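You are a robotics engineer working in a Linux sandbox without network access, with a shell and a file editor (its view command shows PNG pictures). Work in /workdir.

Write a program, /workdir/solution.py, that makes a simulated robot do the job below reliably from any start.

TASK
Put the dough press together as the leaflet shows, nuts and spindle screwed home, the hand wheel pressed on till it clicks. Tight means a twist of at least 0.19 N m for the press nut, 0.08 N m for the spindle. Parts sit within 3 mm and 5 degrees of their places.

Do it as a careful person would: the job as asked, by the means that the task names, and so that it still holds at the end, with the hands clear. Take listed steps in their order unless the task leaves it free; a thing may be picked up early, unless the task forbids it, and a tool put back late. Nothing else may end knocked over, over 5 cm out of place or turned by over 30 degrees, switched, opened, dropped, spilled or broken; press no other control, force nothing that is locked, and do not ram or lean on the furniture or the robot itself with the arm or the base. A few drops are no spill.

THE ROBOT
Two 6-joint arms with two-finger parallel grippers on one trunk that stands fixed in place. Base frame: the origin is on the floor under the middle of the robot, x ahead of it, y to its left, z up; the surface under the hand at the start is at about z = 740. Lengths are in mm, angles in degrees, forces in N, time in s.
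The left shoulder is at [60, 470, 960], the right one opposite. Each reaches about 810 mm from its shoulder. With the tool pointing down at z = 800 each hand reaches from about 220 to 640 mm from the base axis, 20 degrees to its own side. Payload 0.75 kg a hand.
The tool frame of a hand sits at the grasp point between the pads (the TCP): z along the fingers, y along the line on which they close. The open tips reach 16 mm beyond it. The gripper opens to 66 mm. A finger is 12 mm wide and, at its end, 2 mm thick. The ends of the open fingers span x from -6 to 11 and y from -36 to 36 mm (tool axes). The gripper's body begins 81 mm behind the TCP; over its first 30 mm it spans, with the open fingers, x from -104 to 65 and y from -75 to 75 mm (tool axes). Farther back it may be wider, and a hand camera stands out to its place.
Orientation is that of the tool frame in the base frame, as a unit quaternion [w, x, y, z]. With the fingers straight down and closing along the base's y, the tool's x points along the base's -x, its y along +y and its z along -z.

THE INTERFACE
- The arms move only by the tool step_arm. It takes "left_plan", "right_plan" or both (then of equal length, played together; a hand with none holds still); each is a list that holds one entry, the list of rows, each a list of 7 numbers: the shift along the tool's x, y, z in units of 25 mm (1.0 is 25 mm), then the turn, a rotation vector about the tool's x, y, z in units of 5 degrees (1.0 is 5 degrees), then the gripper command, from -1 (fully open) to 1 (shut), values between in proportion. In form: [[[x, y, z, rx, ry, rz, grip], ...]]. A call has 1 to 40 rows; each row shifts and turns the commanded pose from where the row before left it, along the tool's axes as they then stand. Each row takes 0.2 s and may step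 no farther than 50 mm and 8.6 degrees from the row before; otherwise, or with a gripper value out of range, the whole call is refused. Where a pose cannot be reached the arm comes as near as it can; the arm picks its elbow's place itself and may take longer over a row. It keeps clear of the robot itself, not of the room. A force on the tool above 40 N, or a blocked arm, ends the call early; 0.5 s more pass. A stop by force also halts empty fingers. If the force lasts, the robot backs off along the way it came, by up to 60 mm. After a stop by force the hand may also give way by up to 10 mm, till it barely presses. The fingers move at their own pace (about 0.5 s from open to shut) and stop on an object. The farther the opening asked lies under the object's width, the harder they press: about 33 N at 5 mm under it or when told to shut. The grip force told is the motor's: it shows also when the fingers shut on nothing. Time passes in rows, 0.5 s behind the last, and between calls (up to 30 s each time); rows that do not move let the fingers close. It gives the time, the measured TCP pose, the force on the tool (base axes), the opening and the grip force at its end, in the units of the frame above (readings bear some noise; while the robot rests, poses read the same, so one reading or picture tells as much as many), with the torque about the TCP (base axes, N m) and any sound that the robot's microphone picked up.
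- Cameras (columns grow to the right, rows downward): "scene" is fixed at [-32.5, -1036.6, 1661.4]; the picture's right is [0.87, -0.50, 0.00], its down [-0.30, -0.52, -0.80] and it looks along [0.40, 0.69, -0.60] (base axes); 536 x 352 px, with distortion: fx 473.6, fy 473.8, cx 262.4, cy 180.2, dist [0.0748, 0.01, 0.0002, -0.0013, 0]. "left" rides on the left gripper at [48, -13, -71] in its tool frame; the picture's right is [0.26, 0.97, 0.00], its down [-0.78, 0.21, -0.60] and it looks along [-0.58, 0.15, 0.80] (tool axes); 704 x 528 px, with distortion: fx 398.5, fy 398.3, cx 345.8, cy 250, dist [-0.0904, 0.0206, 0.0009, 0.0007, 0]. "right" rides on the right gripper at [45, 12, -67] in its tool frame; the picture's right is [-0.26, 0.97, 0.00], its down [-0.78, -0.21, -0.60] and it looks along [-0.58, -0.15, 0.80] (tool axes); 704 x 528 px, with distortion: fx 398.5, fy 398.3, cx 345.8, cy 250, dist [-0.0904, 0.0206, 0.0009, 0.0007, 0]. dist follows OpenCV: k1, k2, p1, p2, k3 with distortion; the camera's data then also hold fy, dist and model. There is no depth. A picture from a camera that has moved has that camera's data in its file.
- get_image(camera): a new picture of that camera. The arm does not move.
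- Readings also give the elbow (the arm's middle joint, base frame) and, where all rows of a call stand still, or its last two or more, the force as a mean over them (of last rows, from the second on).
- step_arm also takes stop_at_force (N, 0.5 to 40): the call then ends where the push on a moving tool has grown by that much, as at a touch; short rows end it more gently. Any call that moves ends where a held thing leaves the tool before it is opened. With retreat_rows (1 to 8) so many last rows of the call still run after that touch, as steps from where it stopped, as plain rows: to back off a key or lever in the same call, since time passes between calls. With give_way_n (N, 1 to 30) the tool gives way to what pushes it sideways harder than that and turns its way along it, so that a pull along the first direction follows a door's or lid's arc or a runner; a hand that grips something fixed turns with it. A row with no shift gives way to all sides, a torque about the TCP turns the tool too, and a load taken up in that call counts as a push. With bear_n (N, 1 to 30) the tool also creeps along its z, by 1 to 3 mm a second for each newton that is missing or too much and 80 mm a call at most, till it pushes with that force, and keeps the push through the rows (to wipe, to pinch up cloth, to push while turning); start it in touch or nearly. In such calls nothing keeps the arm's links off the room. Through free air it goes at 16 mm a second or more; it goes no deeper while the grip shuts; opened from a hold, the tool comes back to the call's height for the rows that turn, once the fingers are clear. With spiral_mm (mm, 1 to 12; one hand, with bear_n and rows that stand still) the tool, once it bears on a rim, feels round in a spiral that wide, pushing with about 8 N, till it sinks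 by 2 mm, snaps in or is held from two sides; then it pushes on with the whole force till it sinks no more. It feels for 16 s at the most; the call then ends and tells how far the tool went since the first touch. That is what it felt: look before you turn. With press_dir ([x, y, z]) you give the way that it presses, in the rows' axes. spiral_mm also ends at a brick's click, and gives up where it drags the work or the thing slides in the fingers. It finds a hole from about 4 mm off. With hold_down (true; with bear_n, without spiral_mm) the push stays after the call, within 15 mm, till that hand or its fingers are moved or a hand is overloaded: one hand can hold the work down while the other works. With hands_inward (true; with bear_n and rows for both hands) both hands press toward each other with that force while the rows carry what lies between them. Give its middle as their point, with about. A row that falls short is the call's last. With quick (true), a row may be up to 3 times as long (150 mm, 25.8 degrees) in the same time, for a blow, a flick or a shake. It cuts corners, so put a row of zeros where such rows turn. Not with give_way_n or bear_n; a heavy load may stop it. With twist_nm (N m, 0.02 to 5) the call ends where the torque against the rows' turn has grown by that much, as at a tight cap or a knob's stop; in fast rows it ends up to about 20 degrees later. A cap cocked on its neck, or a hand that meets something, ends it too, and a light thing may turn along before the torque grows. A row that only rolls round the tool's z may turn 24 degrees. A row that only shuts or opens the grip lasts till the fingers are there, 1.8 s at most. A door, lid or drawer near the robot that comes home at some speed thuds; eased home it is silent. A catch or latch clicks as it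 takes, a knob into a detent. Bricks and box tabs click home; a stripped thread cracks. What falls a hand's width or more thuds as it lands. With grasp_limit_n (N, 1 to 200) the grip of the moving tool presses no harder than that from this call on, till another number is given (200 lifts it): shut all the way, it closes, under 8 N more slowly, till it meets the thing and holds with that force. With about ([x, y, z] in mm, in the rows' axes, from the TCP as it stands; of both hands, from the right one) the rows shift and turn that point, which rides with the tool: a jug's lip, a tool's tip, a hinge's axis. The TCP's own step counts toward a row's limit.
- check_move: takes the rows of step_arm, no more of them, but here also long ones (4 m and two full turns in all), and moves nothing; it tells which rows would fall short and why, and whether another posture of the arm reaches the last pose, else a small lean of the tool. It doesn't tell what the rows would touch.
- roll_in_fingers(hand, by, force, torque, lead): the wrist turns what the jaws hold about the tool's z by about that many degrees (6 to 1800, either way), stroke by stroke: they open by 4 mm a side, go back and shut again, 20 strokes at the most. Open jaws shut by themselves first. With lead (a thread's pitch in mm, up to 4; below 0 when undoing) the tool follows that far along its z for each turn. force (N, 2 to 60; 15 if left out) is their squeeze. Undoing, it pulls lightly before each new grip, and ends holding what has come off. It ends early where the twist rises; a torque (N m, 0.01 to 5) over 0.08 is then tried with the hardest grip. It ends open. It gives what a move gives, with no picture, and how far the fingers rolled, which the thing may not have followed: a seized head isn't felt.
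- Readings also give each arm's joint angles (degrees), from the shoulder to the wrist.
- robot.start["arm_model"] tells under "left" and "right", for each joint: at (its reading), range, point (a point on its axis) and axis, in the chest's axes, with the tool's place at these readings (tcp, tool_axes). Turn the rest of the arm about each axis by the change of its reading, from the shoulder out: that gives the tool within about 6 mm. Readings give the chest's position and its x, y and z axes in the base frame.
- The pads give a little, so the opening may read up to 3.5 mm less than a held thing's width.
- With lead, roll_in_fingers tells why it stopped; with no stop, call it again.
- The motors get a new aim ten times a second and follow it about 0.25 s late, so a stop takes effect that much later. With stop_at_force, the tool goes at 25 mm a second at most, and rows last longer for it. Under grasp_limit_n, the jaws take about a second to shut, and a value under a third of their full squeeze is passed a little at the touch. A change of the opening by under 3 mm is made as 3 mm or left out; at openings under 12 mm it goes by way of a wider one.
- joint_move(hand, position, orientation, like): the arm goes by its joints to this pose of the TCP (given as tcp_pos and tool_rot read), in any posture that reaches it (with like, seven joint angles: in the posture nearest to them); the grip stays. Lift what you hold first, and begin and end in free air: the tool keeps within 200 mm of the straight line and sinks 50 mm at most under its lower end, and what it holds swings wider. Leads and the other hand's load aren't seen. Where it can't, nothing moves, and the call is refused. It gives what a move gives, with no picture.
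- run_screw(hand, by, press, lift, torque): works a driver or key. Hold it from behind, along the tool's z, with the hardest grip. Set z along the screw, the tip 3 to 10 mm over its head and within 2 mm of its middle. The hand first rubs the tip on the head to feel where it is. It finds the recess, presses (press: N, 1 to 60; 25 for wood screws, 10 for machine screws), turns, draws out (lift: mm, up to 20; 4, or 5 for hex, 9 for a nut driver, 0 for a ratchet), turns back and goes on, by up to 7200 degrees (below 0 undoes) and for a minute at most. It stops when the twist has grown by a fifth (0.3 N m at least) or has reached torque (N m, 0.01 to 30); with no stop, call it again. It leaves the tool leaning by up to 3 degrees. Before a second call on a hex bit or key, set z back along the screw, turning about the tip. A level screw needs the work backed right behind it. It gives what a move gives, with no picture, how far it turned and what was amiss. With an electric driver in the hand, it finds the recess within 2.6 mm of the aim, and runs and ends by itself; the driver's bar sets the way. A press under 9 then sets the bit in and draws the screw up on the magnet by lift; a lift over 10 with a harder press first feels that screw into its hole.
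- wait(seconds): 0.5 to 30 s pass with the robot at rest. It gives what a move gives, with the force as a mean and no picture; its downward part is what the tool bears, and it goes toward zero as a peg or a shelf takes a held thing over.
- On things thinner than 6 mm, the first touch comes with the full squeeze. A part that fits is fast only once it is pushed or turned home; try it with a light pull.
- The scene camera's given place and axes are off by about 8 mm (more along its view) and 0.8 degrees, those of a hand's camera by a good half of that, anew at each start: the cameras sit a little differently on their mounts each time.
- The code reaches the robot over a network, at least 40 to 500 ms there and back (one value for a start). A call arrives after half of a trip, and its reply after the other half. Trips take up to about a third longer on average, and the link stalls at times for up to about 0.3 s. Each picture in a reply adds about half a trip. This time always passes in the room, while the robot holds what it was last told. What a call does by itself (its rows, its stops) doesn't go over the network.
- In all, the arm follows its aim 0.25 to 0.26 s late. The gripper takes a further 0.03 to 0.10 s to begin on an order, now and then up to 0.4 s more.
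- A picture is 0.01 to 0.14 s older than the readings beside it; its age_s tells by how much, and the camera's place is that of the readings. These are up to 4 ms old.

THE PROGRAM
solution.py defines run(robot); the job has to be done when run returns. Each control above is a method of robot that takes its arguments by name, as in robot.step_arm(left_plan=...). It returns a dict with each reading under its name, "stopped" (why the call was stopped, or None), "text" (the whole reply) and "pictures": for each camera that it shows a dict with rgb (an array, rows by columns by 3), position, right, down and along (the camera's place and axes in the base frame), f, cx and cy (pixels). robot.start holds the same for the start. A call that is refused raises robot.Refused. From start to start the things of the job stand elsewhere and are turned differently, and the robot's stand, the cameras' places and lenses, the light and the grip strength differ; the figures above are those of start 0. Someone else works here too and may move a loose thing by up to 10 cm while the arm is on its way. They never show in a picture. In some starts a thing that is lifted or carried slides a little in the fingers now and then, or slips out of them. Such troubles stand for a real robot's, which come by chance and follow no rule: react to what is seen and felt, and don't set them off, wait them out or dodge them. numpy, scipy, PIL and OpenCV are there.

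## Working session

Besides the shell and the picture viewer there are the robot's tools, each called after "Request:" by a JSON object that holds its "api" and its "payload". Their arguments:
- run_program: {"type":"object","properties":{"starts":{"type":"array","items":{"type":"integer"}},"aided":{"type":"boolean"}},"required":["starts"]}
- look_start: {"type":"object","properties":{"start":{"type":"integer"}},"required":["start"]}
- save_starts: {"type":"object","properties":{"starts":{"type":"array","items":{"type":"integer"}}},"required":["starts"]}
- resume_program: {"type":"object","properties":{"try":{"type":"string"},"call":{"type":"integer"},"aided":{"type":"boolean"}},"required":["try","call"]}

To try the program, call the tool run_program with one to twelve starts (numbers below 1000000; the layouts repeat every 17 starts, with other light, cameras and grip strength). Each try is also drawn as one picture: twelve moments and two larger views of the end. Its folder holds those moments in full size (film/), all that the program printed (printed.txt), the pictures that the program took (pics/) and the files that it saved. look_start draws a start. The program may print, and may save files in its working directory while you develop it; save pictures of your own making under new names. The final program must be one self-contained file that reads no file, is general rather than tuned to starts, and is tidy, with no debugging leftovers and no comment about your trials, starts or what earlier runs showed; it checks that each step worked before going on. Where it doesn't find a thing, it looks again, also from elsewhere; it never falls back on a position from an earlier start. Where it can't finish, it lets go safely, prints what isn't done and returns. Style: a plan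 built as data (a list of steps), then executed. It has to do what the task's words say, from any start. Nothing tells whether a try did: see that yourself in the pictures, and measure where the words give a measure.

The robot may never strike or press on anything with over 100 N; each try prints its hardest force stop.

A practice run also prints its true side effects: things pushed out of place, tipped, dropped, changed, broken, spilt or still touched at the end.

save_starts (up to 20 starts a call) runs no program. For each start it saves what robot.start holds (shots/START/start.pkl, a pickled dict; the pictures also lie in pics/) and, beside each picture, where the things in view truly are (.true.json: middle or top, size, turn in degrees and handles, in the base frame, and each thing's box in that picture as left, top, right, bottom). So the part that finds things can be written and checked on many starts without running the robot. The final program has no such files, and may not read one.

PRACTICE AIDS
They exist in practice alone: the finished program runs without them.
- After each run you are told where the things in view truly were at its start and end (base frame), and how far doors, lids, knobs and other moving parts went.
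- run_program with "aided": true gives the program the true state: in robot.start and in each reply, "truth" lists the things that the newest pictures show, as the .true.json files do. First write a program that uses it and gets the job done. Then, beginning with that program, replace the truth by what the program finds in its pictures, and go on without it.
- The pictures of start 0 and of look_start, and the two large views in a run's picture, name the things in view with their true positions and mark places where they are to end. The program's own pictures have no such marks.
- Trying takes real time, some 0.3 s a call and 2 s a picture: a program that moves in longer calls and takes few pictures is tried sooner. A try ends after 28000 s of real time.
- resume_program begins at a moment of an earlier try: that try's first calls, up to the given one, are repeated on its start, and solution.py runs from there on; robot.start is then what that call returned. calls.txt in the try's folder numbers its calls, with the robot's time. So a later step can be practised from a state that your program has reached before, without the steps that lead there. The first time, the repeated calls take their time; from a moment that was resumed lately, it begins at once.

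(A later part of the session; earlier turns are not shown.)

```bash
cd /workdir; cat src/55_things.py src/65_grips.py src/90_plan.py
```

```text
# ---------------------------------------------------------------- the things and how they are found

Sighting = namedtuple('Sighting', 'pose quality paint merit seen')

UPRIGHT, ANY_TILT = np.zeros(1), np.arange(-180, 180, 5)
HALF_TURNS, ANY_TURN = np.array([0, 180]), np.arange(0, 360, 15)

# A place for the pads: the part's width there, the height on the part, the point (x, z) of the pads that goes to that
# height, the tool's tilts against the part's axis at which the camera sees the part go in, the tool's turns, and by
# how much wider than the part the fingers open.
Hold = namedtuple('Hold', 'width height pad tilts turns play', defaults=[np.arange(-25, 71, 5), ANY_TURN, 10])
Hold.opening = property(lambda hold: hold.width + hold.play)


class Thing:
    def __init__(self, name, shape, hand, *holds, least=0.5, more=()):
        """The holds serve to put it on the press; these and more serve to move it about.  least: the poorest fit to believe."""
        self.name, self.shape, self.hand, self.holds, self.least = name, shape, hand, holds, least
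        self.grabs = [hold._replace(tilts=ANY_TILT) for hold in (*holds, *more) if hold.tilts is not UPRIGHT]
        self.pose = self.seat = self.last = self.missed = None
        self.dropped, self.mistaken = False, []

    @property
    def middle(self):
        return apply(self.pose, (0, 0, self.shape.height / 2))

    @property
    def is_lost(self):
        return self.dropped and self.pose is None and self.seat is None and self.last is not None

    def lose(self, near):
        self.pose, self.seat, self.last, self.dropped = None, None, near, True

    def believes(self, sighting):
        return sighting.quality >= self.least and sighting.seen >= 22 and sighting.quality + sighting.paint / 2 >= self.least + 0.2

    def is_sure(self, sighting):
        return sighting.merit >= self.least + 0.8 or sighting.quality >= self.least + 0.2


def parts():
    """The parts of the press, the easiest to tell first."""
    def at_tips(width, height):
        return Hold(width, height, (3.5, 13), play=6)

    wheel = Hold(49.5, 7.5, (3.5, 11), turns=np.arange(22.5, 360, 45))
    return [*[Thing(name, shape, 'left', Hold(52, 8.5, (3.5, 12)), more=[at_tips(52, 4), at_tips(52, 10)])
              for name, shape in (('noodle die', NOODLE_DIE), ('ribbon die', RIBBON_DIE))],
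            Thing('piston', PISTON, 'left', Hold(16, 56, (3.5, 8)), more=[Hold(16, 40, (3.5, 12)), Hold(43, 5, (3.5, 11))]),
            Thing('barrel', BARREL, 'left', Hold(51, 40, (3, 5)), least=0.6, more=[Hold(51, 29, (3.5, 8))]),
            Thing('yoke', YOKE, 'right', Hold(26, 7.5, (3.5, 11), turns=HALF_TURNS), Hold(24, 17, (3.5, 12.5))),
            Thing('hand wheel', WHEEL, 'right', wheel, more=[wheel._replace(height=11, pad=(3.5, 13), play=7)]),
            *[Thing(name, NUT, 'right', Hold(25.4, 9.5, (1.5, 11), UPRIGHT), Hold(25.4, 9.5, (3.5, 11)),
                    more=[at_tips(25.4, 7), at_tips(25.4, 13)]) for name in ('first nut', 'second nut')],
            Thing('spindle', SPINDLE, 'right', Hold(22, 37, (1.5, 11), UPRIGHT), Hold(22, 36, (3, 9), np.arange(55, 71, 5)),
                  least=0.4, more=[Hold(11.6, 20, (3.5, 11)), at_tips(10, 49)])]


def slot_heading(view, T):
    """Which way the slots run on a ribbon die that lies at T."""
    spots = grid(*[np.linspace(-12, 12, 61)] * 2, [DIE_TOP]).reshape(61, 61, 3)
    pixels = view.project(apply(T, spots))
    across_x, across_y = np.gradient(sample(view.tone, pixels).mean(2))
    shown = view.cells(pixels)[2] & (norm(spots[..., :2], axis=2) < 12)
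    return np.degrees(np.angle(((across_y - 1j * across_x)[shown] ** 2).sum())) / 2


def judge(view, shape, match, others):
    inside, outside = (share[0] for share in view.painted(shape, match.pose, match.pose[None], others)) if shape.finish else (1, 0)
    return Sighting(view.arm.camera(view) @ match.pose, match.quality, inside, match.quality + inside - 0.7 * outside, match.seen)


def sight(view, shape, T, sigma, others=(), height=2.5, tilt=0.5):
    """Measures a thing that lies about at the pose T; others (shape, pose) may hide it.  Poses are in the base frame."""
    back, into = inv(view.arm.camera(view)), carry(frame(T[:3, :3]) @ shift(z=-shape.height / 2))
    turn = 15 if shape is WHEEL else min(1.5 * sigma, 500 / shape.radius)
    doubt = into @ spread(sigma, sigma, height, tilt, tilt, turn) @ into.T
    others = [(other, back @ pose) for other, pose in others]
    match = view.locate(shape, back @ T, doubt, others)
    if shape is RIBBON_DIE:
        match = match._replace(pose=match.pose @ frame(Rz(slot_heading(view, match.pose))))
    return judge(view, shape, match, others)


def weight(sighting):
    """Of two ways of lying that fit a picture alike, the one that accounts for more of its edges weighs more."""
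    return sighting.merit + 0.4 * np.log(sighting.seen + 1)


def agreement(view, shape, T):
    T = inv(view.arm.camera(view)) @ T
    return view.scan(shape, T, T[None], 4)[0]


def search(view, shape, tilts, spots, floor, sway, others=(), yaws=None):
    """Sightings of a thing that lies over one of the spots at one of the tilts, give or take sway."""
    back, poses, scores, found = inv(view.arm.camera(view)), [], [], []
    for tilt in tilts:
        level = apply(shape.resting(tilt, 0, (0, 0), floor), (0, 0, shape.height / 2))[2]
        P, turns = apply(back, np.c_[spots, np.full(len(spots), level)]), yaws
        rows, columns, free = view.cells(view.project(P))
        if yaws is None:
            free &= (P[:, 2] > 60) & (P[:, 2] < 620) & (view.busy[rows, columns] > 0.01)
            if shape.finish:
                free &= cv2.blur(view.paints[shape.finish], (9, 9))[rows, columns] > 0.35
            period = 360 if tilt % 180 else shape.period
            turns = np.arange(0, period, max(min(15, 400 / shape.radius), 2.5 * sway)) if period else [0]
        patch = np.where(free | (yaws is not None), (spots // max(90, 2 * shape.radius)) @ (1, 100), np.nan)
        for inside in (patch == k for k in np.unique(patch[~np.isnan(patch)])):
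            width = float(np.clip(900 / P[inside, 2].mean(), 2 + shape.radius / 70, 6))
            for yaw in turns:
                poses.append(shape.resting(tilt, yaw, spots[inside], floor))
                scores.append(view.scan(shape, back @ poses[-1][inside.sum() // 2], back @ poses[-1], width, most=50))
    if not poses:
        return []
    poses, scores = np.concatenate(poses), np.concatenate(scores)
    ends, least = apply(poses, [(0, 0, 0), (0, 0, shape.height)]), max(0.2, 0.55 * scores.max())
    while len(found) < 3 and scores.max() > least:
        best = scores.argmax()
        one = sight(view, shape, poses[best], 3 + shape.radius / 70, others, 2.5 + sway / 4, sway)
        found.append(one._replace(merit=one.merit - (sway + max(floor - 2 - shape.lowest(one.pose), 0)) / 100))
        scores[norm(ends - ends[best], axis=2).max(1) < 18] = 0
    return found


# ---------------------------------------------------------------- choosing grips

Grip = namedtuple('Grip', 'score arm hold tool')
NONE = -100.0


def grips(hold, turns):
    """The tool's poses in the part's frame, by tilt and turn."""
    return frame(Rz(turns)[None] @ Ry(hold.tilts)[:, None] @ DOWN, (0, 0, hold.height)) @ shift(-hold.pad[0], 0, -hold.pad[1])


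def rate(bench, arm, part, pose, hold, tools, spare=1, taking=False):
    """How good each of the tool's poses is to come down on, to take the part at this pose or to put it there."""
    balls, solids, floor = hand_balls(arm.hand, hold.opening), bench.solids(part), part.shape.lowest(pose) - 4
    tools, score = pose @ tools, np.full(tools.shape[:-2], NONE)
    joints = np.minimum(slack(inverse(arm.hand, tools)), slack(inverse(arm.hand, shift(z=35) @ tools)))
    ok = (joints > 3 * spare - 1.5) & (lean(tools) > 107)
    ok[ok] = (part.shape.distance(apply(inv(pose) @ tools[ok], balls[:, :3])) - balls[:, 3]).min(-1, initial=9) > -1.5
    if taking or floor < TRAY_FLOOR:
        balls = np.vstack([hand_balls(arm.hand, hold.width)[:24], balls])
    else:
        balls, floor = balls[balls[:, 2] < 8], TABLE - 5
    if ok.any():
        room = np.min([bench.clearance(shift(z=rise) @ tools[ok], balls, solids, floor) for rise in (0, 25, 55)], 0)
        body = (apply(tools[ok], balls[-14:, :3])[..., 2] - balls[-14:, 3]).min(1) - floor - 7
        room, roll = np.minimum(room, body), inverse(arm.hand, tools[ok])[:, 5]
        worth = 0.3 * np.minimum(joints[ok], 10) + 0.8 * np.minimum(room, 8) - 0.04 * (180 - lean(tools[ok])) - 0.012 * abs(roll)
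        score[ok] = np.where(room > 2 * spare - 1.5, worth, NONE)
    return score


def takings(bench, part, pose, holds, spare=1):
    """For each arm and hold, how good each grip is to take the part at this pose."""
    return [(arm, hold, rate(bench, arm, part, pose, hold, grips(hold, hold.turns), spare, True) - 2 * rank)
            for arm in bench.arms.values() for rank, hold in enumerate(holds)]


def best_grip(bench, part, ways, goal, turns, spare=1):
    """The best of the ways to take the part such that it can be put at goal, turned by one of turns."""
    best = Grip(NONE, None, None, None)
    for arm, hold, taking in ways:
        some = taking.max(1) > NONE
        if some.any():
            ends, which = np.unique((hold.turns[:, None] + turns) % 360, return_inverse=True)
            putting = rate(bench, arm, part, goal, hold, grips(hold, ends)[some], spare)[:, which.reshape(len(hold.turns), -1)].max(2)
            score = np.where(np.minimum(taking[some], putting) > NONE, taking[some] + putting, NONE)
            if score.max() > best.score:
                best = Grip(score.max(), arm, hold, grips(hold, hold.turns)[some][np.unravel_index(score.argmax(), score.shape)])
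    return best


# ---------------------------------------------------------------- the plan

def on_axis(z):
    return shift(0, POST_Y, z)


def on_stud(name, side):
    return Seat(name, shift(side * POST_X, POST_Y, POST_TOP + YOKE_BAR), STUD_TOP - POST_TOP - YOKE_BAR, 6.5)


PLAN = [
    ('check the hand cameras', check_cameras),
    ('look over the left side', survey, 'left'),
    ('look over the right side', survey, 'right'),
    ('slide the stand within reach', bring_stand_near),
    ('look over the right side again', survey, 'right'),
    ('look over the left side again', survey, 'left'),
    ('lay the noodle die in the cradle', lay_in, Seat('noodle die', on_axis(LEDGE), 4)),
    ('lay the ribbon die in its ring', lay_in, Seat('ribbon die', shift(0, RING_Y, RING_FLOOR), RING_TOP - RING_FLOOR, turns=HALF_TURNS)),
    ('set the barrel on the die', lay_in, Seat('barrel', on_axis(LEDGE + DIE_BODY), 5, 0, 'noodle die')),
    ('put the piston in the barrel', lay_in, Seat('piston', on_axis(LEDGE + DIE_TOP), 54.5, 5, 'barrel', rub=False, fall=5)),
    ('put the yoke on the studs', lay_in, Seat('yoke', on_axis(POST_TOP), STUD_TOP - POST_TOP, turns=HALF_TURNS)),
    ('screw the first nut home', screw_in, on_stud('first nut', 1), Thread(1, 0.19)),
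    ('screw the second nut home', screw_in, on_stud('second nut', -1), Thread(1, 0.19)),
    ('screw the spindle home', screw_in, Seat('spindle', on_axis(SPINDLE_FOOT), POST_TOP + YOKE_TOP - SPINDLE_FOOT, 14), Thread(3, 0.08)),
    ('press the hand wheel on', press_on, Seat('hand wheel', on_axis(SPINDLE_FOOT + COLLAR_TOP), SPINDLE_TOP - COLLAR_TOP, 3)),
]
TRIES = 5


def attempt(bench, name, action, *arguments):
    try:
        action(bench, *arguments)
        return True
    except (Trouble, bench.robot.Refused, np.linalg.LinAlgError) as trouble:
        print('Trying to %s: %s' % (name, trouble))
        log('TROUBLE', trouble)  #dbg
        return False


def seats(step):
    return [item for item in step if isinstance(item, Seat)]


def undone(bench, done):
    """The steps that are still to do, or to do again since their part has come off."""
    done -= {step[0] for step in PLAN for seat in seats(step) if bench.parts[seat.part].seat is None}
    return [step for step in PLAN if step[0] not in done]


def clear_hands(bench):
    for arm in bench.arms.values():
        if arm.held:
            put_away(bench, arm)
        if arm.opening == 0:
            arm.set_opening(min(arm.gap + 10, FULL_OPENING))
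    for arm in bench.arms.values():
        bench.park(arm)


def run(robot):
    bench, done, failures = Bench(robot), set(), Counter()
    done |= {step[0] for step in PLAN[:restore(bench)]}  #dbg
    while (steps := undone(bench, done)) and failures[steps[0][0]] < TRIES:
        if not failures[steps[0][0]] and checkpoint(bench, [s[0] for s in PLAN].index(steps[0][0]), steps[0][0]): return  #dbg
        if attempt(bench, *steps[0]):
            done.add(steps[0][0])
        else:
            failures[steps[0][0]] += 1
            attempt(bench, 'look the press over', review, seats(steps[0]))
    checkpoint(bench, len(PLAN), 'end')  #dbg
    any(attempt(bench, 'clear the hands', clear_hands) for _ in range(TRIES))
    print('Not done: ' + '; '.join(step[0] for step in steps) if steps else 'The press is put together.')
```

```bash
cd /workdir; cat src/75_carry.py; ls runs/026_start64/film | head -20
```

```text
# ---------------------------------------------------------------- taking parts up and putting them down

def measure_held(arm, view):
    """Measures how the part sits between the pads."""
    part, into = arm.held, carry(shift(-arm.hold.pad[0], 0, -arm.hold.pad[1]) @ arm.grip)
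    for sigmas in ((1, 0.4, 1, 0.7, 2, 1), (3, 0.5, 4, 1, 12, 2)):
        match = view.locate(part.shape, inv(arm.mount) @ arm.grip, into @ spread(sigmas) @ into.T)
        log('  held', part.name, match.quality, match.seen, between(arm.grip, arm.mount @ match.pose))  #dbg
        if match.quality > part.least - 0.05:
            arm.grip = arm.mount @ match.pose
            return True
    return False


def miss(part):
    """Notes that the part was not to be had where it seemed to lie; at the second time that place is ruled out."""
    if part.missed is not None and norm(part.missed - part.last) < 8:
        part.mistaken.append(part.last)
    part.pose, part.missed = None, part.last
    return False


def take(bench, part, grip):
    """Takes the part up.  False if it does not lie where it was thought to."""
    arm, hold = grip.arm, grip.hold
    arm.opening, planned = hold.opening, part.pose
    over = apply(planned, part.shape.rim)[:, 2].max() - apply(planned @ grip.tool, (0, 0, 16))[2] + 7
    bench.go(arm, shift(z=over + 35) @ planned @ grip.tool)
    for sigma in (7, 2):
        part.last = part.middle
        if not bench.measure(part, arm.picture(), sigma):
            return miss(part)
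        moved = between(planned, part.pose)
        if norm(moved[:3]) > 18 or norm(moved[3:]) > 12:
            return False
        tool = part.pose @ grip.tool
        if sigma == 7:
            arm.glide(shift(z=over) @ tool, 0.15)
    arm.creep(tool, (over / 2 + 1, 3, 0.5))
    arm.set_opening(0)
    log('  closed', part.name, arm.gap, arm.reply[arm.hand + '_gripper_force'], between(tool, arm.pose))  #dbg
    if not -6 < arm.gap - hold.width < 1.7:
        arm.set_opening(hold.opening)
        arm.glide(shift(z=over + 20) @ arm.pose, 0.2, free=False)
        return miss(part)
    arm.held, arm.hold, arm.grip = part, hold, inv(arm.pose) @ part.pose
    arm.grip[1, 3] -= apply(arm.grip, (0, 0, hold.height))[1]
    part.pose, part.last, part.missed, part.mistaken = None, None, None, []
    arm.glide(shift(z=25) @ arm.pose, 0.15)
    view = arm.picture()
    measure_held(arm, view)
    snap('held', view, [(part.shape, arm.pose @ arm.grip)])  #dbg
    return True


def best_turn(bench, arm, goal, turns):
    """The goal for the held part, turned as suits the arm."""
    score = rate(bench, arm, arm.held, goal, arm.hold, frame(Rz(turns)) @ inv(arm.grip), spare=-0.5)
    log('  best turn', score.max(), turns[score.argmax()])  #dbg
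    return goal @ frame(Rz(turns[score.argmax()])) if score.max() > NONE else None


def let_go(arm, rise=30):
    part, arm.held = arm.held, None
    part.pose = arm.pose @ arm.grip
    part.last = part.middle
    arm.set_opening(arm.hold.opening)
    arm.glide(shift(z=rise) @ arm.pose, 0.15, free=False)


def set_down(bench, arm, goal):
    """Puts the held part on the table."""
    part = arm.held
    bench.go(arm, shift(z=15) @ goal @ inv(arm.grip))
    measure_held(arm, arm.picture())
    arm.glide(shift(z=-4) @ goal @ inv(arm.grip), 0.06, free=False)
    log('  set down', between(goal, arm.pose @ arm.grip))  #dbg
    let_go(arm, 45)
    part.pose = frame(goal[:3, :3], np.r_[part.pose[:2, 3], goal[2, 3]])
    if not bench.measure(part, arm.picture(), 5):
        part.pose = None


def open_places(bench, part, near, tilt, avoid=None):
    """Poses where the part has room at this tilt: on the trays, then on the table in front of them, the nearest first."""
    size, places = max(part.shape.radius, part.shape.height / 2), []
    spots = bench.free_spots(grid(np.arange(240, 620, 12.0), np.arange(-500, 501, 12.0)), size + 22, part)
    spots = spots[np.argsort(norm(spots - near, axis=1))]
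    spots = spots if avoid is None else spots[~avoid(spots, size + 40)]
    off = bench.off_trays(spots)
    for floor, some in ((TRAY_FLOOR, spots[off < -size - 26]), (TABLE, spots[(off > size + 22) & (spots[:, 0] < 420)])):
        for _ in range(5):
            if len(some):
                places += [part.shape.resting(tilt, yaw, some[0], floor) for yaw in range(0, 360 if tilt else part.shape.period or 1, 30)]
                some = some[norm(some - some[0], axis=1) > 45]
    return places


def put_away(bench, arm):
    """Puts down whatever the hand holds."""
    for tilt in arm.held.shape.rests:
        for place in open_places(bench, arm.held, arm.pose[:2, 3], tilt):
            goal = best_turn(bench, arm, place, ANY_TURN)
            if goal is not None:
                return set_down(bench, arm, goal)
    raise Trouble('there is no room for the %s' % arm.held.name)


def plan_move(bench, part, near, suits, avoid):
    """A grip and an open place that suits the part.  One that has to be turned far goes by way of its side."""
    def can_be_righted(pose):
        upright = part.shape.resting(rests[0], 0, apply(pose, (0, 0, part.shape.height / 2))[:2], part.shape.lowest(pose))
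        return best_grip(bench, part, takings(bench, part, pose, part.grabs, 0.5), upright, ANY_TURN, 0.5).score > NONE

    rests = part.shape.rests
    places = open_places(bench, part, near, rests[0], avoid)
    sides = open_places(bench, part, near, rests[-1], avoid) if rests[-1] and lean(part.pose) > 45 else []
    for spare in (1, 0, -1):
        ways = takings(bench, part, part.pose, part.grabs, spare)
        for some, good in [(places, suits), (sides, can_be_righted), (places * (spare < 0), np.any)]:
            found = ((best_grip(bench, part, ways, place, ANY_TURN, max(spare, 0)), place) for place in some)
            found = list(islice(((grip, place) for grip, place in found if grip.score > NONE and good(place)), 3))
            if found:
                return max(found, key=lambda pair: pair[0].score)
    raise beyond_reach(part)


def beyond_reach(part):
    """Gives up a place where no hand can get at the part; it is looked for elsewhere first."""
    part.mistaken.append(part.middle)
    part.pose = None
    return Trouble('no hand can get at the %s' % part.name)


def plan_meeting(giver, taker):
    """Where one hand holds its part out to the other, top first, and the other's grip on it, clear of the first one's fingers."""
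    hold = giver.held.holds[-1]
    tools = grips(hold._replace(tilts=UPRIGHT), hold.turns)[0]
    mine, theirs = hand_balls(taker.hand, hold.opening), hand_balls(giver.hand, giver.hold.opening)
    gaps = norm(apply(giver.grip @ tools, mine[:, :3])[:, :, None] - theirs[:, :3], axis=-1) - mine[:, 3:] - theirs[:, 3]
    tools = tools[gaps.min((1, 2)) > gaps.min((1, 2)).max() - 0.5]
    x, z, swing, dip, turn = grid((300, 350, 400), (1090, 1140, 1190, 1240), np.arange(-40, 41, 20), (-20, 0, 20), ANY_TURN).T
    poses = frame(Rz(swing) @ Rx(dip - 90 * SIDE[taker.hand]) @ Rz(turn), np.c_[x, 0 * x, z])
    joints = np.minimum(slack(inverse(giver.hand, poses @ inv(giver.grip)))[:, None], slack(inverse(taker.hand, poses[:, None] @ tools)))
    upward = np.minimum((poses @ inv(giver.grip))[:, None, 2, 0], (poses[:, None] @ tools)[..., 2, 0])
    score = np.minimum(joints, 12) + 6 * upward - z[:, None] / 40
    best = np.unravel_index(score.argmax(), score.shape)
    log('  meeting', poses[best[0]][:3, 3], swing[best[0]], dip[best[0]], 'joints', joints[best], 'up', upward[best], 'gap', gaps.min((1, 2)).max())  #dbg
    return poses[best[0]], hold, tools[best[1]]


def hand_over(bench, giver):
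    """Passes the held part to the other hand, which takes it from its top."""
    part, taker = giver.held, bench.other(giver)
    pose, hold, tool = plan_meeting(giver, taker)
    bench.go(giver, pose @ inv(giver.grip))
    measure_held(giver, giver.picture())
    pose, taker.parked, taker.opening = giver.pose @ giver.grip, False, FULL_OPENING
    bench.travel(taker, pose @ tool @ shift(z=-85))
    for _ in range(3):
        for back, sigma in ((50, 8), (26, 3), (0, 1.5)):
            view = taker.picture()
            sighting = sight(view, part.shape, pose, sigma, (), sigma, sigma / 2)
            log('  offered', sighting[1:], (sighting.pose - pose)[:3, 3], between(pose, sighting.pose)[3:])  #dbg
            snap('offered', view, [(part.shape, sighting.pose)])  #dbg
            pose, taker.opening = sighting.pose if sighting.quality > part.least - 0.1 else pose, hold.opening
            taker.steer(pose @ tool @ shift(z=-back))
        taker.set_opening(0)
        log('  closed', part.name, taker.gap, between(pose @ tool, taker.pose))  #dbg
        if -6 < taker.gap - hold.width < 1.7:
            giver.held, taker.held, taker.hold, taker.grip = None, part, hold, inv(tool)
            giver.set_opening(giver.hold.opening)
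            giver.glide(giver.pose @ shift(z=-70), 0.2, free=False)
            measure_held(taker, view := taker.picture())
            snap('held', view, [(part.shape, taker.pose @ taker.grip)])  #dbg
            return
        taker.set_opening(FULL_OPENING)
        taker.glide(taker.pose @ shift(z=-85), 0.2, free=False)
    raise Trouble('the %s cannot be passed on' % part.name)


def turn_over(bench, part):
    """Rights a part that lies upside down: one hand takes it as it lies, the other takes it over and puts it down."""
    for spare in (1, 0, -1):
        arm, hold, scores = max(takings(bench, part, part.pose, part.grabs, spare), key=lambda way: way[2].max())
        if scores.max() > NONE:
            log(' turn over', part.name, scores.max(), arm.hand, hold[:2], hold.tilts[np.unravel_index(scores.argmax(), scores.shape)[0]])  #dbg
            if take(bench, part, Grip(0, arm, hold, grips(hold, hold.turns)[np.unravel_index(scores.argmax(), scores.shape)])):
                hand_over(bench, arm)
                put_away(bench, bench.other(arm))
            return
    raise beyond_reach(part)


def move_aside(bench, part, near, suits=lambda place: True, avoid=None):
    if lean(part.pose) > 130:
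        return turn_over(bench, part)
    grip, place = plan_move(bench, part, near, suits, avoid)
    log(' aside', part.name, grip.score, grip.arm.hand, grip.hold[:2], 180 - lean(grip.tool), round(lean(part.pose)), 'to', round(lean(place)), place[:3, 3], heading(place[:2, 2]))  #dbg
    if take(bench, part, grip):
        goal = best_turn(bench, grip.arm, place, ANY_TURN)
        set_down(bench, grip.arm, place if goal is None else goal)


def fetch(bench, part, place, turns):
    """Gets the part into a hand so that it can go to this place on the stand, by way of the table where a new grip is needed."""
    def grip_at(pose):
        return best_grip(bench, part, takings(bench, part, pose, part.holds), bench.gauge.stand @ place, turns)

    for arm in bench.arms.values():
        if arm.held is part and best_turn(bench, arm, bench.gauge.stand @ place, turns) is not None:
            return arm
        if arm.held:
            put_away(bench, arm)
    for _ in range(8):
        if part.pose is None:
            bench.look_for(part)
        grip = grip_at(part.pose)
        log(' fetch', part.name, grip.score, grip.arm and (grip.arm.hand, grip.hold.width, 180 - lean(grip.tool), inverse(grip.arm.hand, part.pose @ grip.tool).round()))  #dbg
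        if grip.score == NONE:
            move_aside(bench, part, (400, 260 * SIDE[part.hand]), lambda pose: grip_at(pose).score > 9)
        elif take(bench, part, grip):
            return grip.arm
    raise Trouble('the %s cannot be taken up' % part.name)
00_0s.png
01_51s.png
02_134s.png
03_222s.png
04_355s.png
05_677s.png
06_843s.png
07_1169s.png
08_1443s.png
09_1788s.png
10_2444s.png
11_2589s.png
```

View /workdir/runs/026_start64/film.png

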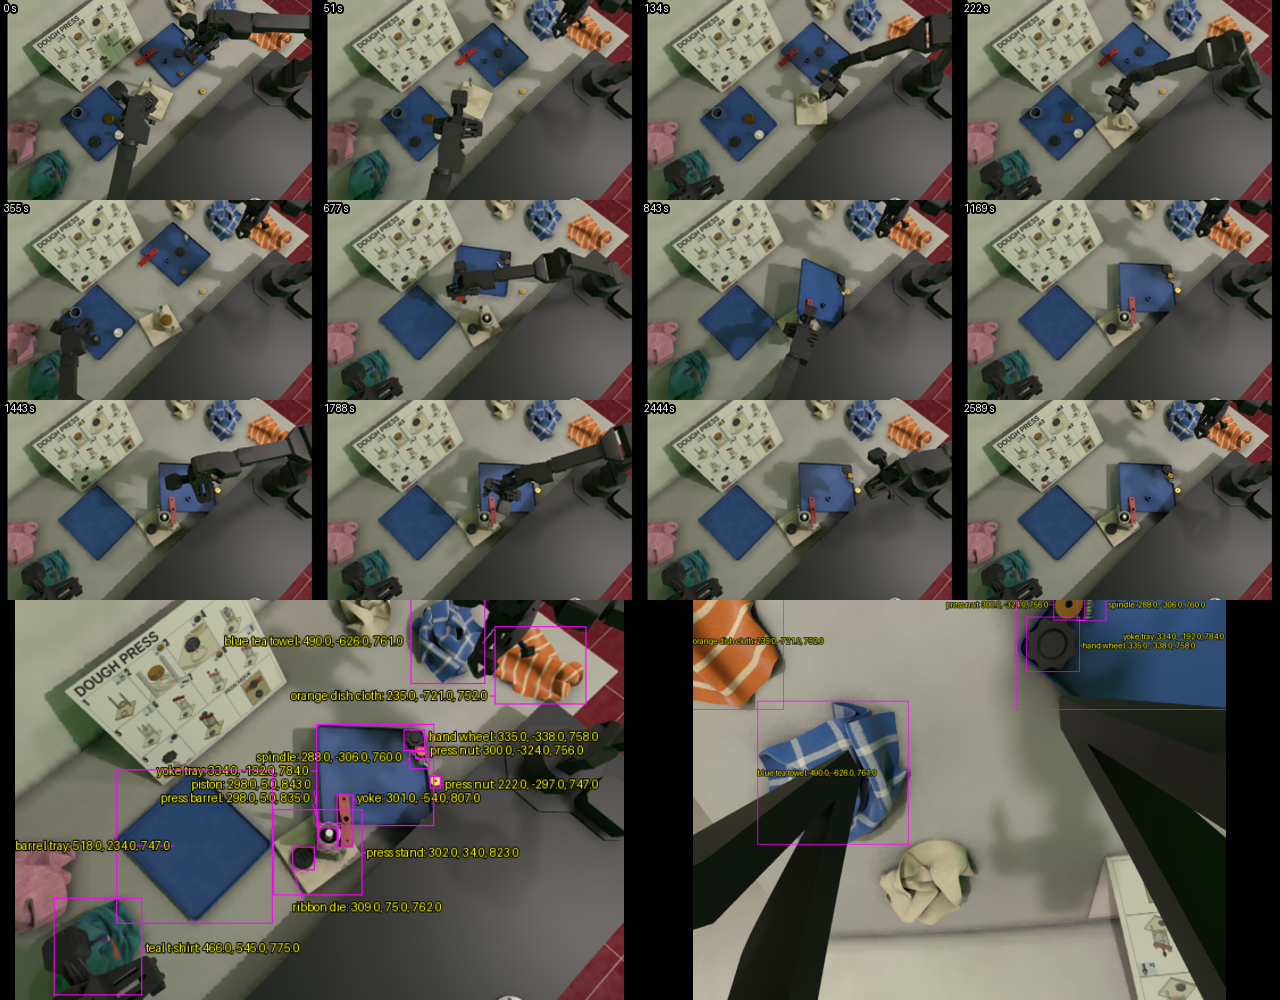

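```bash
cd /workdir; cat dev/dbg.py; grep -n "STEP\|TROUBLE" runs/026_start64/log.txt | cut -c1-200 | head -40
```

```text
import pickle, time, os, sys
np.set_printoptions(precision=2, suppress=True, linewidth=220)
def log(*a):
    tidy = lambda x: round(float(x), 2) if isinstance(x, (float, np.floating)) else tuple(map(tidy, x)) if isinstance(x, tuple) else x
    with open('log.txt', 'a') as f: print(*map(tidy, a), file=f)
def extra(r): return [l for l in r['text'].split('\n') if l and not l.startswith(('t:', 'left_', 'right_', 'chest', 'left j', 'right j', 'stops so far'))] or ''
def overlay(view, items, sc=1.5):
    im = cv2.resize(view.rgb[:, :, ::-1], None, fx=sc, fy=sc, interpolation=cv2.INTER_CUBIC)
    im = (255 * (im / 255.) ** 0.8).astype(np.uint8)
    cs, _ = cv2.findContours(view.free.astype(np.uint8), cv2.RETR_LIST, cv2.CHAIN_APPROX_SIMPLE)
    cv2.polylines(im, [(c * sc).astype(np.int32) for c in cs], True, (120, 120, 0), 1)
    for k, (m, T) in enumerate(items):
        e = view.edges(m, T, items[:k] + items[k + 1:])
        for p in (e.pixels + 0.5) * sc - 0.5: cv2.circle(im, tuple((p * 16).round().astype(int).tolist()), 18, [(0, 255, 255), (255, 0, 255), (0, 255, 0), (255, 255, 0), (0, 0, 255)][k % 5], -1, cv2.LINE_AA, 4)
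    return im[::-1, ::-1].copy()
SNAP=[0]
def snap(tag, view, items):
    back = inv(view.arm.camera(view)); SNAP[0] += 1
    im = overlay(view, [(m, back @ T) for m, T in items], 1.5); name = 's%03d_%s' % (SNAP[0], tag.replace(' ', '_'))
    with open('snaps.pkl', 'ab') as f: pickle.dump(dict(name=name, png=cv2.imencode('.png', view.rgb)[1], lens=view.lens, free=np.packbits(view.free), hand=view.arm.hand, gap=view.arm.gap, mount=view.arm.mount, camera=inv(back), items=[([k for k, v in globals().items() if v is m][0], back @ T) for m, T in items]), f)
    cv2.imwrite(name + '.jpg', im, [cv2.IMWRITE_JPEG_QUALITY, 88]); log('  snap', name)
RESUME = None
def checkpoint(bench, number, name):
    t = max(a.reply['t'] for a in bench.arms.values())
    log('=== STEP', number, name, 't', t, 'cpu', time.process_time(), 'calls', CALLS[0])
    ix = lambda a: None if a is None else a.name
    d = dict(number=number, state=bench.gauge.state.copy(), doubt=bench.gauge.doubt.copy(), found=bench.stand_found, touched=bench.stand_touched, calls=CALLS[0], snap=SNAP[0],
             things={t.name: {k: v for k, v in vars(t).items() if k not in ('shape', 'holds', 'grabs', 'name', 'hand', 'least')} for t in bench.things},
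             arms={h: {k: v for k, v in vars(a).items() if k not in ('robot', 'error', 'reply', 'held', 'hold')} for h, a in bench.arms.items()})
    pickle.dump(d, open('state_%02d.pkl' % number, 'wb'))
    return number >= STOP
STOP = 99
CALLS = [0]; TRUTH = {}
INJECT = 0; DROPS = Counter(); DICE = []
def inject(bench, robot, k):
    if not DICE: DICE.append(np.random.default_rng(INJECT * 1000 + int(''.join(c for c in os.getcwd().split('start')[-1].split('_')[0] if c.isdigit()) or 0)))
    key = [x for x in k if x.endswith('_plan')][0]; arm = bench.arms[key[:-5]]; rows = np.array(k[key][0]); dice = DICE[0]
    if not arm.held or len(k) > 1 or DROPS[arm.held.name] >= 1 + (arm.held.hand == 'right' and arm.held.name != 'yoke') or arm.opening: return None
    far = norm(rows[:, :3], axis=1) * 25
    if far.sum() < 3 or dice.random() > 1.02 - np.exp(-far.sum() / 450): return None
    i = dice.choice(len(rows), p=(far + 1) / (far + 1).sum()); rows = rows[:i + 2]
    rows[i:, 6] = max(-1, 1 - 2 * (arm.gap + 12) / FULL_OPENING)
    robot.step_arm(**{key: [rows.tolist() + [[0] * 6 + [rows[-1, 6]]]]})
    r = robot.step_arm(**{key: [[[0] * 6 + [1]] * 3]}); DROPS[arm.held.name] += 1
    log('  INJECTED', arm.held.name, r[arm.hand + '_tcp_pos'], r[arm.hand + '_finger_gap'])
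    return dict(r, stopped='injected')
def truly(part):
    name = {'barrel': 'press barrel', 'first nut': 'press nut', 'second nut': 'press nut'}.get(part.name, part.name)
    return [(t['centre'], t.get('yaw')) for t in TRUTH.get('now') or [] if t['name'] == name]
def restore(bench):
    robot = bench.robot
    class Spy:
        start, Refused = robot.start, robot.Refused
        def __getattr__(self, name):
            def call(**k):
                CALLS[0] += 1
                r = name == 'step_arm' and INJECT and inject(bench, robot, k) or getattr(robot, name)(**k)
                if name == 'get_image': TRUTH['now'] = r.get('truth')
                return r
            return call
    bench.robot = Spy()
    for a in bench.arms.values(): a.robot = bench.robot
    if not RESUME: return 0
    d = pickle.load(open(RESUME, 'rb'))
    bench.gauge.state[:], bench.gauge.doubt, bench.stand_found = d['state'], d['doubt'], d['found']
    if 'active' in d:
        for h, a in bench.arms.items(): a.parked = h != d['active']
    for t in bench.things: vars(t).update(d['things'][t.name])
    for h, a in bench.arms.items(): vars(a).update(d['arms'][h])
    CALLS[0] = d['calls'] + 3; bench.stand_touched = d.get('touched', True)
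    return d['number']
def compare(bench, arm, stand):
    tr = TRUTH.get('now') or []
    st = [t for t in tr if t['name'] == 'press stand']
    if not st: return
    S = frame(Rz(st[0]['yaw']), (*st[0]['centre'][:2], TABLE))
    S = min([S @ frame(Rz(k)) for k in (0, 90, 180, 270)], key=lambda s: abs(wrap(heading(s[:2, 0]) - heading(stand[:2, 0]))))
    near = [(t['name'], apply(inv(S), t['centre']).round(1).tolist()) for t in tr if 'centre' in t and t is not st[0] and norm(apply(inv(S), t['centre'])[:2]) < 90]
    log('  truth', near, 'believed held', apply(inv(stand) @ arm.pose @ arm.grip, (0, 0, arm.held.shape.height / 2)) if arm.held else None, 'stand', st[0]['centre'], st[0]['yaw'])
plain_run = run
def run(robot):
    if RESUME:
        robot.start.update({k: v for k, v in robot.wait(seconds=0.5).items() if k != 'pictures'})
        robot.start['pictures'] = {h: robot.get_image(camera=h)['pictures'][h] for h in SIDE}
    plain_run(robot)
1:=== STEP 0 check the hand cameras t 0.0 cpu 0.35 calls 0
20:=== STEP 1 look over the left side t 28.4 cpu 1.61 calls 20
59:=== STEP 2 look over the right side t 60.8 cpu 6.91 calls 40
99:=== STEP 3 slide the stand within reach t 94.2 cpu 16.25 calls 59
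221:=== STEP 4 look over the right side again t 241.7 cpu 22.64 calls 128
261:=== STEP 5 look over the left side again t 271.1 cpu 30.97 calls 146
301:=== STEP 6 lay the noodle die in the cradle t 308.6 cpu 34.77 calls 165
355:=== STEP 7 lay the ribbon die in its ring t 349.7 cpu 36.55 calls 187
428:TROUBLE the ribbon die is not at its place
495:=== STEP 8 set the barrel on the die t 446.8 cpu 42.77 calls 242
552:=== STEP 9 put the piston in the barrel t 486.3 cpu 44.48 calls 264
618:=== STEP 10 put the yoke on the studs t 530.7 cpu 46.72 calls 290
647:TROUBLE the yoke slipped out of the fingers
719:TROUBLE the yoke slipped out of the fingers
784:TROUBLE the yoke slipped out of the fingers
874:TROUBLE the yoke slipped out of the fingers
987:=== STEP 8 set the barrel on the die t 768.4 cpu 86.16 calls 413
1233:=== STEP 9 put the piston in the barrel t 1019.6 cpu 157.02 calls 511
1914:TROUBLE the piston is nowhere to be seen
2102:TROUBLE the right arm is held up
2140:TROUBLE the right arm is held up
2192:TROUBLE the right arm is held up
2228:TROUBLE the right arm is held up
2252:=== STEP 15 end t 2584.2 cpu 988.15 calls 908
```

```bash
cd /workdir; sed -n 60,167p src/10_math.py; grep -n "def hand_balls" -A22 src/*.py | cut -d- -f3- | cut -c1-200; grep -n "^TRAY\|^YOKE\|^SOCKET" -A2 src/20_shapes.py | cut -c1-220
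```

```text
def nudge(x):
    """The pose made of the shift x[:3] and the rotation vector x[3:], for one x or many."""
    x = np.asarray(x, float)
    if x.ndim == 1:
        return frame(cv2.Rodrigues(np.radians(x[3:]))[0], x[:3])
    K, half = np.cross(np.eye(3), np.radians(x[:, None, 3:])), norm(x[:, 3:], axis=1)[:, None, None] / 360
    return frame(np.eye(3) + np.sinc(2 * half) * K + np.sinc(half) ** 2 / 2 * K @ K, x[:, :3])


def rotvec(R):
    v = np.array([R[2, 1] - R[1, 2], R[0, 2] - R[2, 0], R[1, 0] - R[0, 1]]) / 2
    angle = np.arctan2(norm(v), (np.trace(R) - 1) / 2)
    if angle > 3:
        return np.degrees(cv2.Rodrigues(np.ascontiguousarray(R))[0][:, 0])
    return np.degrees(v / np.sinc(angle / np.pi))


def between(A, B):
    """The nudge that leads from pose A to pose B, in A's axes."""
    D = inv(A) @ B
    return np.r_[D[:3, 3], rotvec(D[:3, :3])]


def heading(v):
    v = np.asarray(v, float)
    return np.degrees(np.arctan2(v[..., 1], v[..., 0]))


def wrap(angle, period=360):
    return (angle + period / 2) % period - period / 2


def lean(T):
    return np.degrees(np.arccos(np.clip(T[..., 2, 2], -1, 1)))


def from_quaternion(q):
    v = np.asarray(q[1:], float)
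    return cv2.Rodrigues(2 * np.arctan2(norm(v), q[0]) * v / max(norm(v), 1e-12))[0]


def to_quaternion(R):
    v = np.radians(rotvec(R))
    return [float(np.cos(norm(v) / 2))] + (v / 2 * np.sinc(norm(v) / 2 / np.pi)).tolist()


# ---------------------------------------------------------------- the arms' geometry

TABLE, TRAY_FLOOR = 740.0, 744.0
SIDE = {'left': 1, 'right': -1}
SHOULDER = {hand: np.array([60, 470 * side, 960.0]) for hand, side in SIDE.items()}
UPPER_ARM, FOREARM, HAND, STRETCH = np.array([59.55, 0, 300]), 300.0, 199.7, 600.0
JOINT_MIN = np.array([-170, -98, 27, -120, 14, -171])
JOINT_MAX = np.array([170, 66, 168, 120, 122, 171])
DOWN = np.diag([-1.0, 1, -1])


def forward(hand, q, elbow=False):
    """The tool's pose at the joint angles q (one set or many)."""
    q, s = np.asarray(q, float), -SIDE[hand]
    waist = Rz(s * q[..., 0])
    middle = SHOULDER[hand] + waist @ Ry(q[..., 1]) @ UPPER_ARM
    fore = waist @ Ry(q[..., 1] + q[..., 2])
    R = fore @ Rz(s * q[..., 3]) @ Ry(q[..., 4]) @ Rz(s * q[..., 5])
    T = frame(R, middle + fore[..., 2] * FOREARM + R[..., 2] * HAND)
    return (T, middle) if elbow else T


def inverse(hand, T):
    """The joint angles for one tool pose or many; beyond reach they are those of the stretched arm."""
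    s, upper = -SIDE[hand], norm(UPPER_ARM)
    bend = np.degrees(np.arctan2(UPPER_ARM[0], UPPER_ARM[2]))
    w = T[..., :3, 3] - T[..., :3, 2] * HAND - SHOULDER[hand]
    d = np.maximum(norm(w, axis=-1), 10)
    at_shoulder = np.degrees(np.arccos(np.clip((upper ** 2 + d * d - FOREARM ** 2) / (2 * upper * d), -1, 1)))
    at_elbow = np.degrees(np.arccos(np.clip((d * d - upper ** 2 - FOREARM ** 2) / (2 * upper * FOREARM), -1, 1)))
    q1 = np.degrees(np.arctan2(np.hypot(w[..., 0], w[..., 1]), w[..., 2])) - at_shoulder - bend
    q2 = at_elbow + bend
    M = np.swapaxes(Rz(heading(w)) @ Ry(q1 + q2), -1, -2) @ T[..., :3, :3]
    roll = heading(np.stack([-M[..., 2, 0], M[..., 2, 1]], -1))
    return np.stack([s * heading(w), q1, q2, s * heading(M[..., :2, 2]), lean(M), s * roll], -1)


def within_reach(hand, T):
    """The poses T; those that are too far lean outward, just enough."""
    axis, out = T[..., :3, 2], T[..., :3, 3] - SHOULDER[hand]
    far = norm(out, axis=-1, keepdims=True)
    angle = np.arccos(np.clip((axis * out).sum(-1, keepdims=True) / far, -1, 1))
    most = np.arccos(np.clip((far ** 2 + HAND ** 2 - STRETCH ** 2) / (2 * far * HAND), -1, 1))
    swing = np.cross(axis, out) / far / np.maximum(np.sin(angle), 1e-6) * np.degrees(np.maximum(angle - most, 0))
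    return frame(nudge(np.concatenate([0 * swing, swing], -1))[..., :3, :3] @ T[..., :3, :3], T[..., :3, 3])


def joints_for(hand, T, beyond=0):
    return np.clip(inverse(hand, within_reach(hand, T)), JOINT_MIN - beyond, JOINT_MAX + beyond)


def slack(q):
    """How many degrees the joints have left to their nearest limit."""
    return np.minimum(q - JOINT_MIN, JOINT_MAX - q).min(-1)


def pointing(hand, p, pitch=0, roll=0):
    """A tool pose at p that leans outward from the hand's shoulder by pitch."""
    p = np.asarray(p, float)
    return frame(Rz(heading(p - SHOULDER[hand])) @ Ry(-np.asarray(pitch, float)) @ DOWN @ Rz(roll), p)
src/20_shapes.py:225:def hand_balls(hand, opening):
    """Balls (x, y, z, radius) in the tool's frame that stand for the fingers, the gripper and the wrist."""
    balls = []
    for z in (15, 11, 5, -3, -14, -28, -44, -60):
        x0, x1, y0, y1 = (np.interp(-z, -FINGER[:, 0], FINGER[:, k]) for k in range(1, 5))
        r = (y1 - y0) / 2
        for x in np.linspace(x0 + 0.6 * r, x1 - 0.6 * r, 3):
            balls += [(x, side * (opening / 2 + y0 + r), z, r) for side in (-1, 1)]
    balls += [(-2, y, -88, 21) for y in np.linspace(-60, 60, 7)]
    camera = -13 * SIDE[hand]
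    return np.array(balls + [(52, camera, -80, 17), (32, camera / 2, -87, 11), (-16, 0, -100, 28), (-58, 0, -125, 25),
                             (-91, 0, -117, 30), (0, 0, -125, 36), (0, 0, -160, 40), (0, 0, -200, 40)])
190:TRAY = Shape(188, 14, Box((-140, -125, 0), (140, 125, 4), 'B', step=8, trim=14), *RIMS, finish='blue', period=180)
191:TRAY_RIM = Shape(188, 14, *RIMS)
192-
193-
--
204:YOKE = Shape(64, YOKE_TOP, *yoke_solids(), *[Tube(3.5, YOKE_BAR - 0.1, YOKE_BAR, 'T', at=(s * POST_X, 0), count=12) for s in (-1, 1)],
205-             finish='red', period=180, rests=(0, 180, 90))
206-NUT = Shape(13, 15, Tube(12.7, 5, 15, 'TBSt', 3.25, count=32), Tube(7, 0, 5, 'TBb', 3.25, count=24), finish='gold', rests=(0, 180, 90))
--
211:SOCKET = Shape(13, 20, Tube(12, 0, 20, 'TBSt', 6.6, count=32))
212-
213-# A finger's sections, in the tool's frame: z, x from and to, y from and to (beyond the opening).
```

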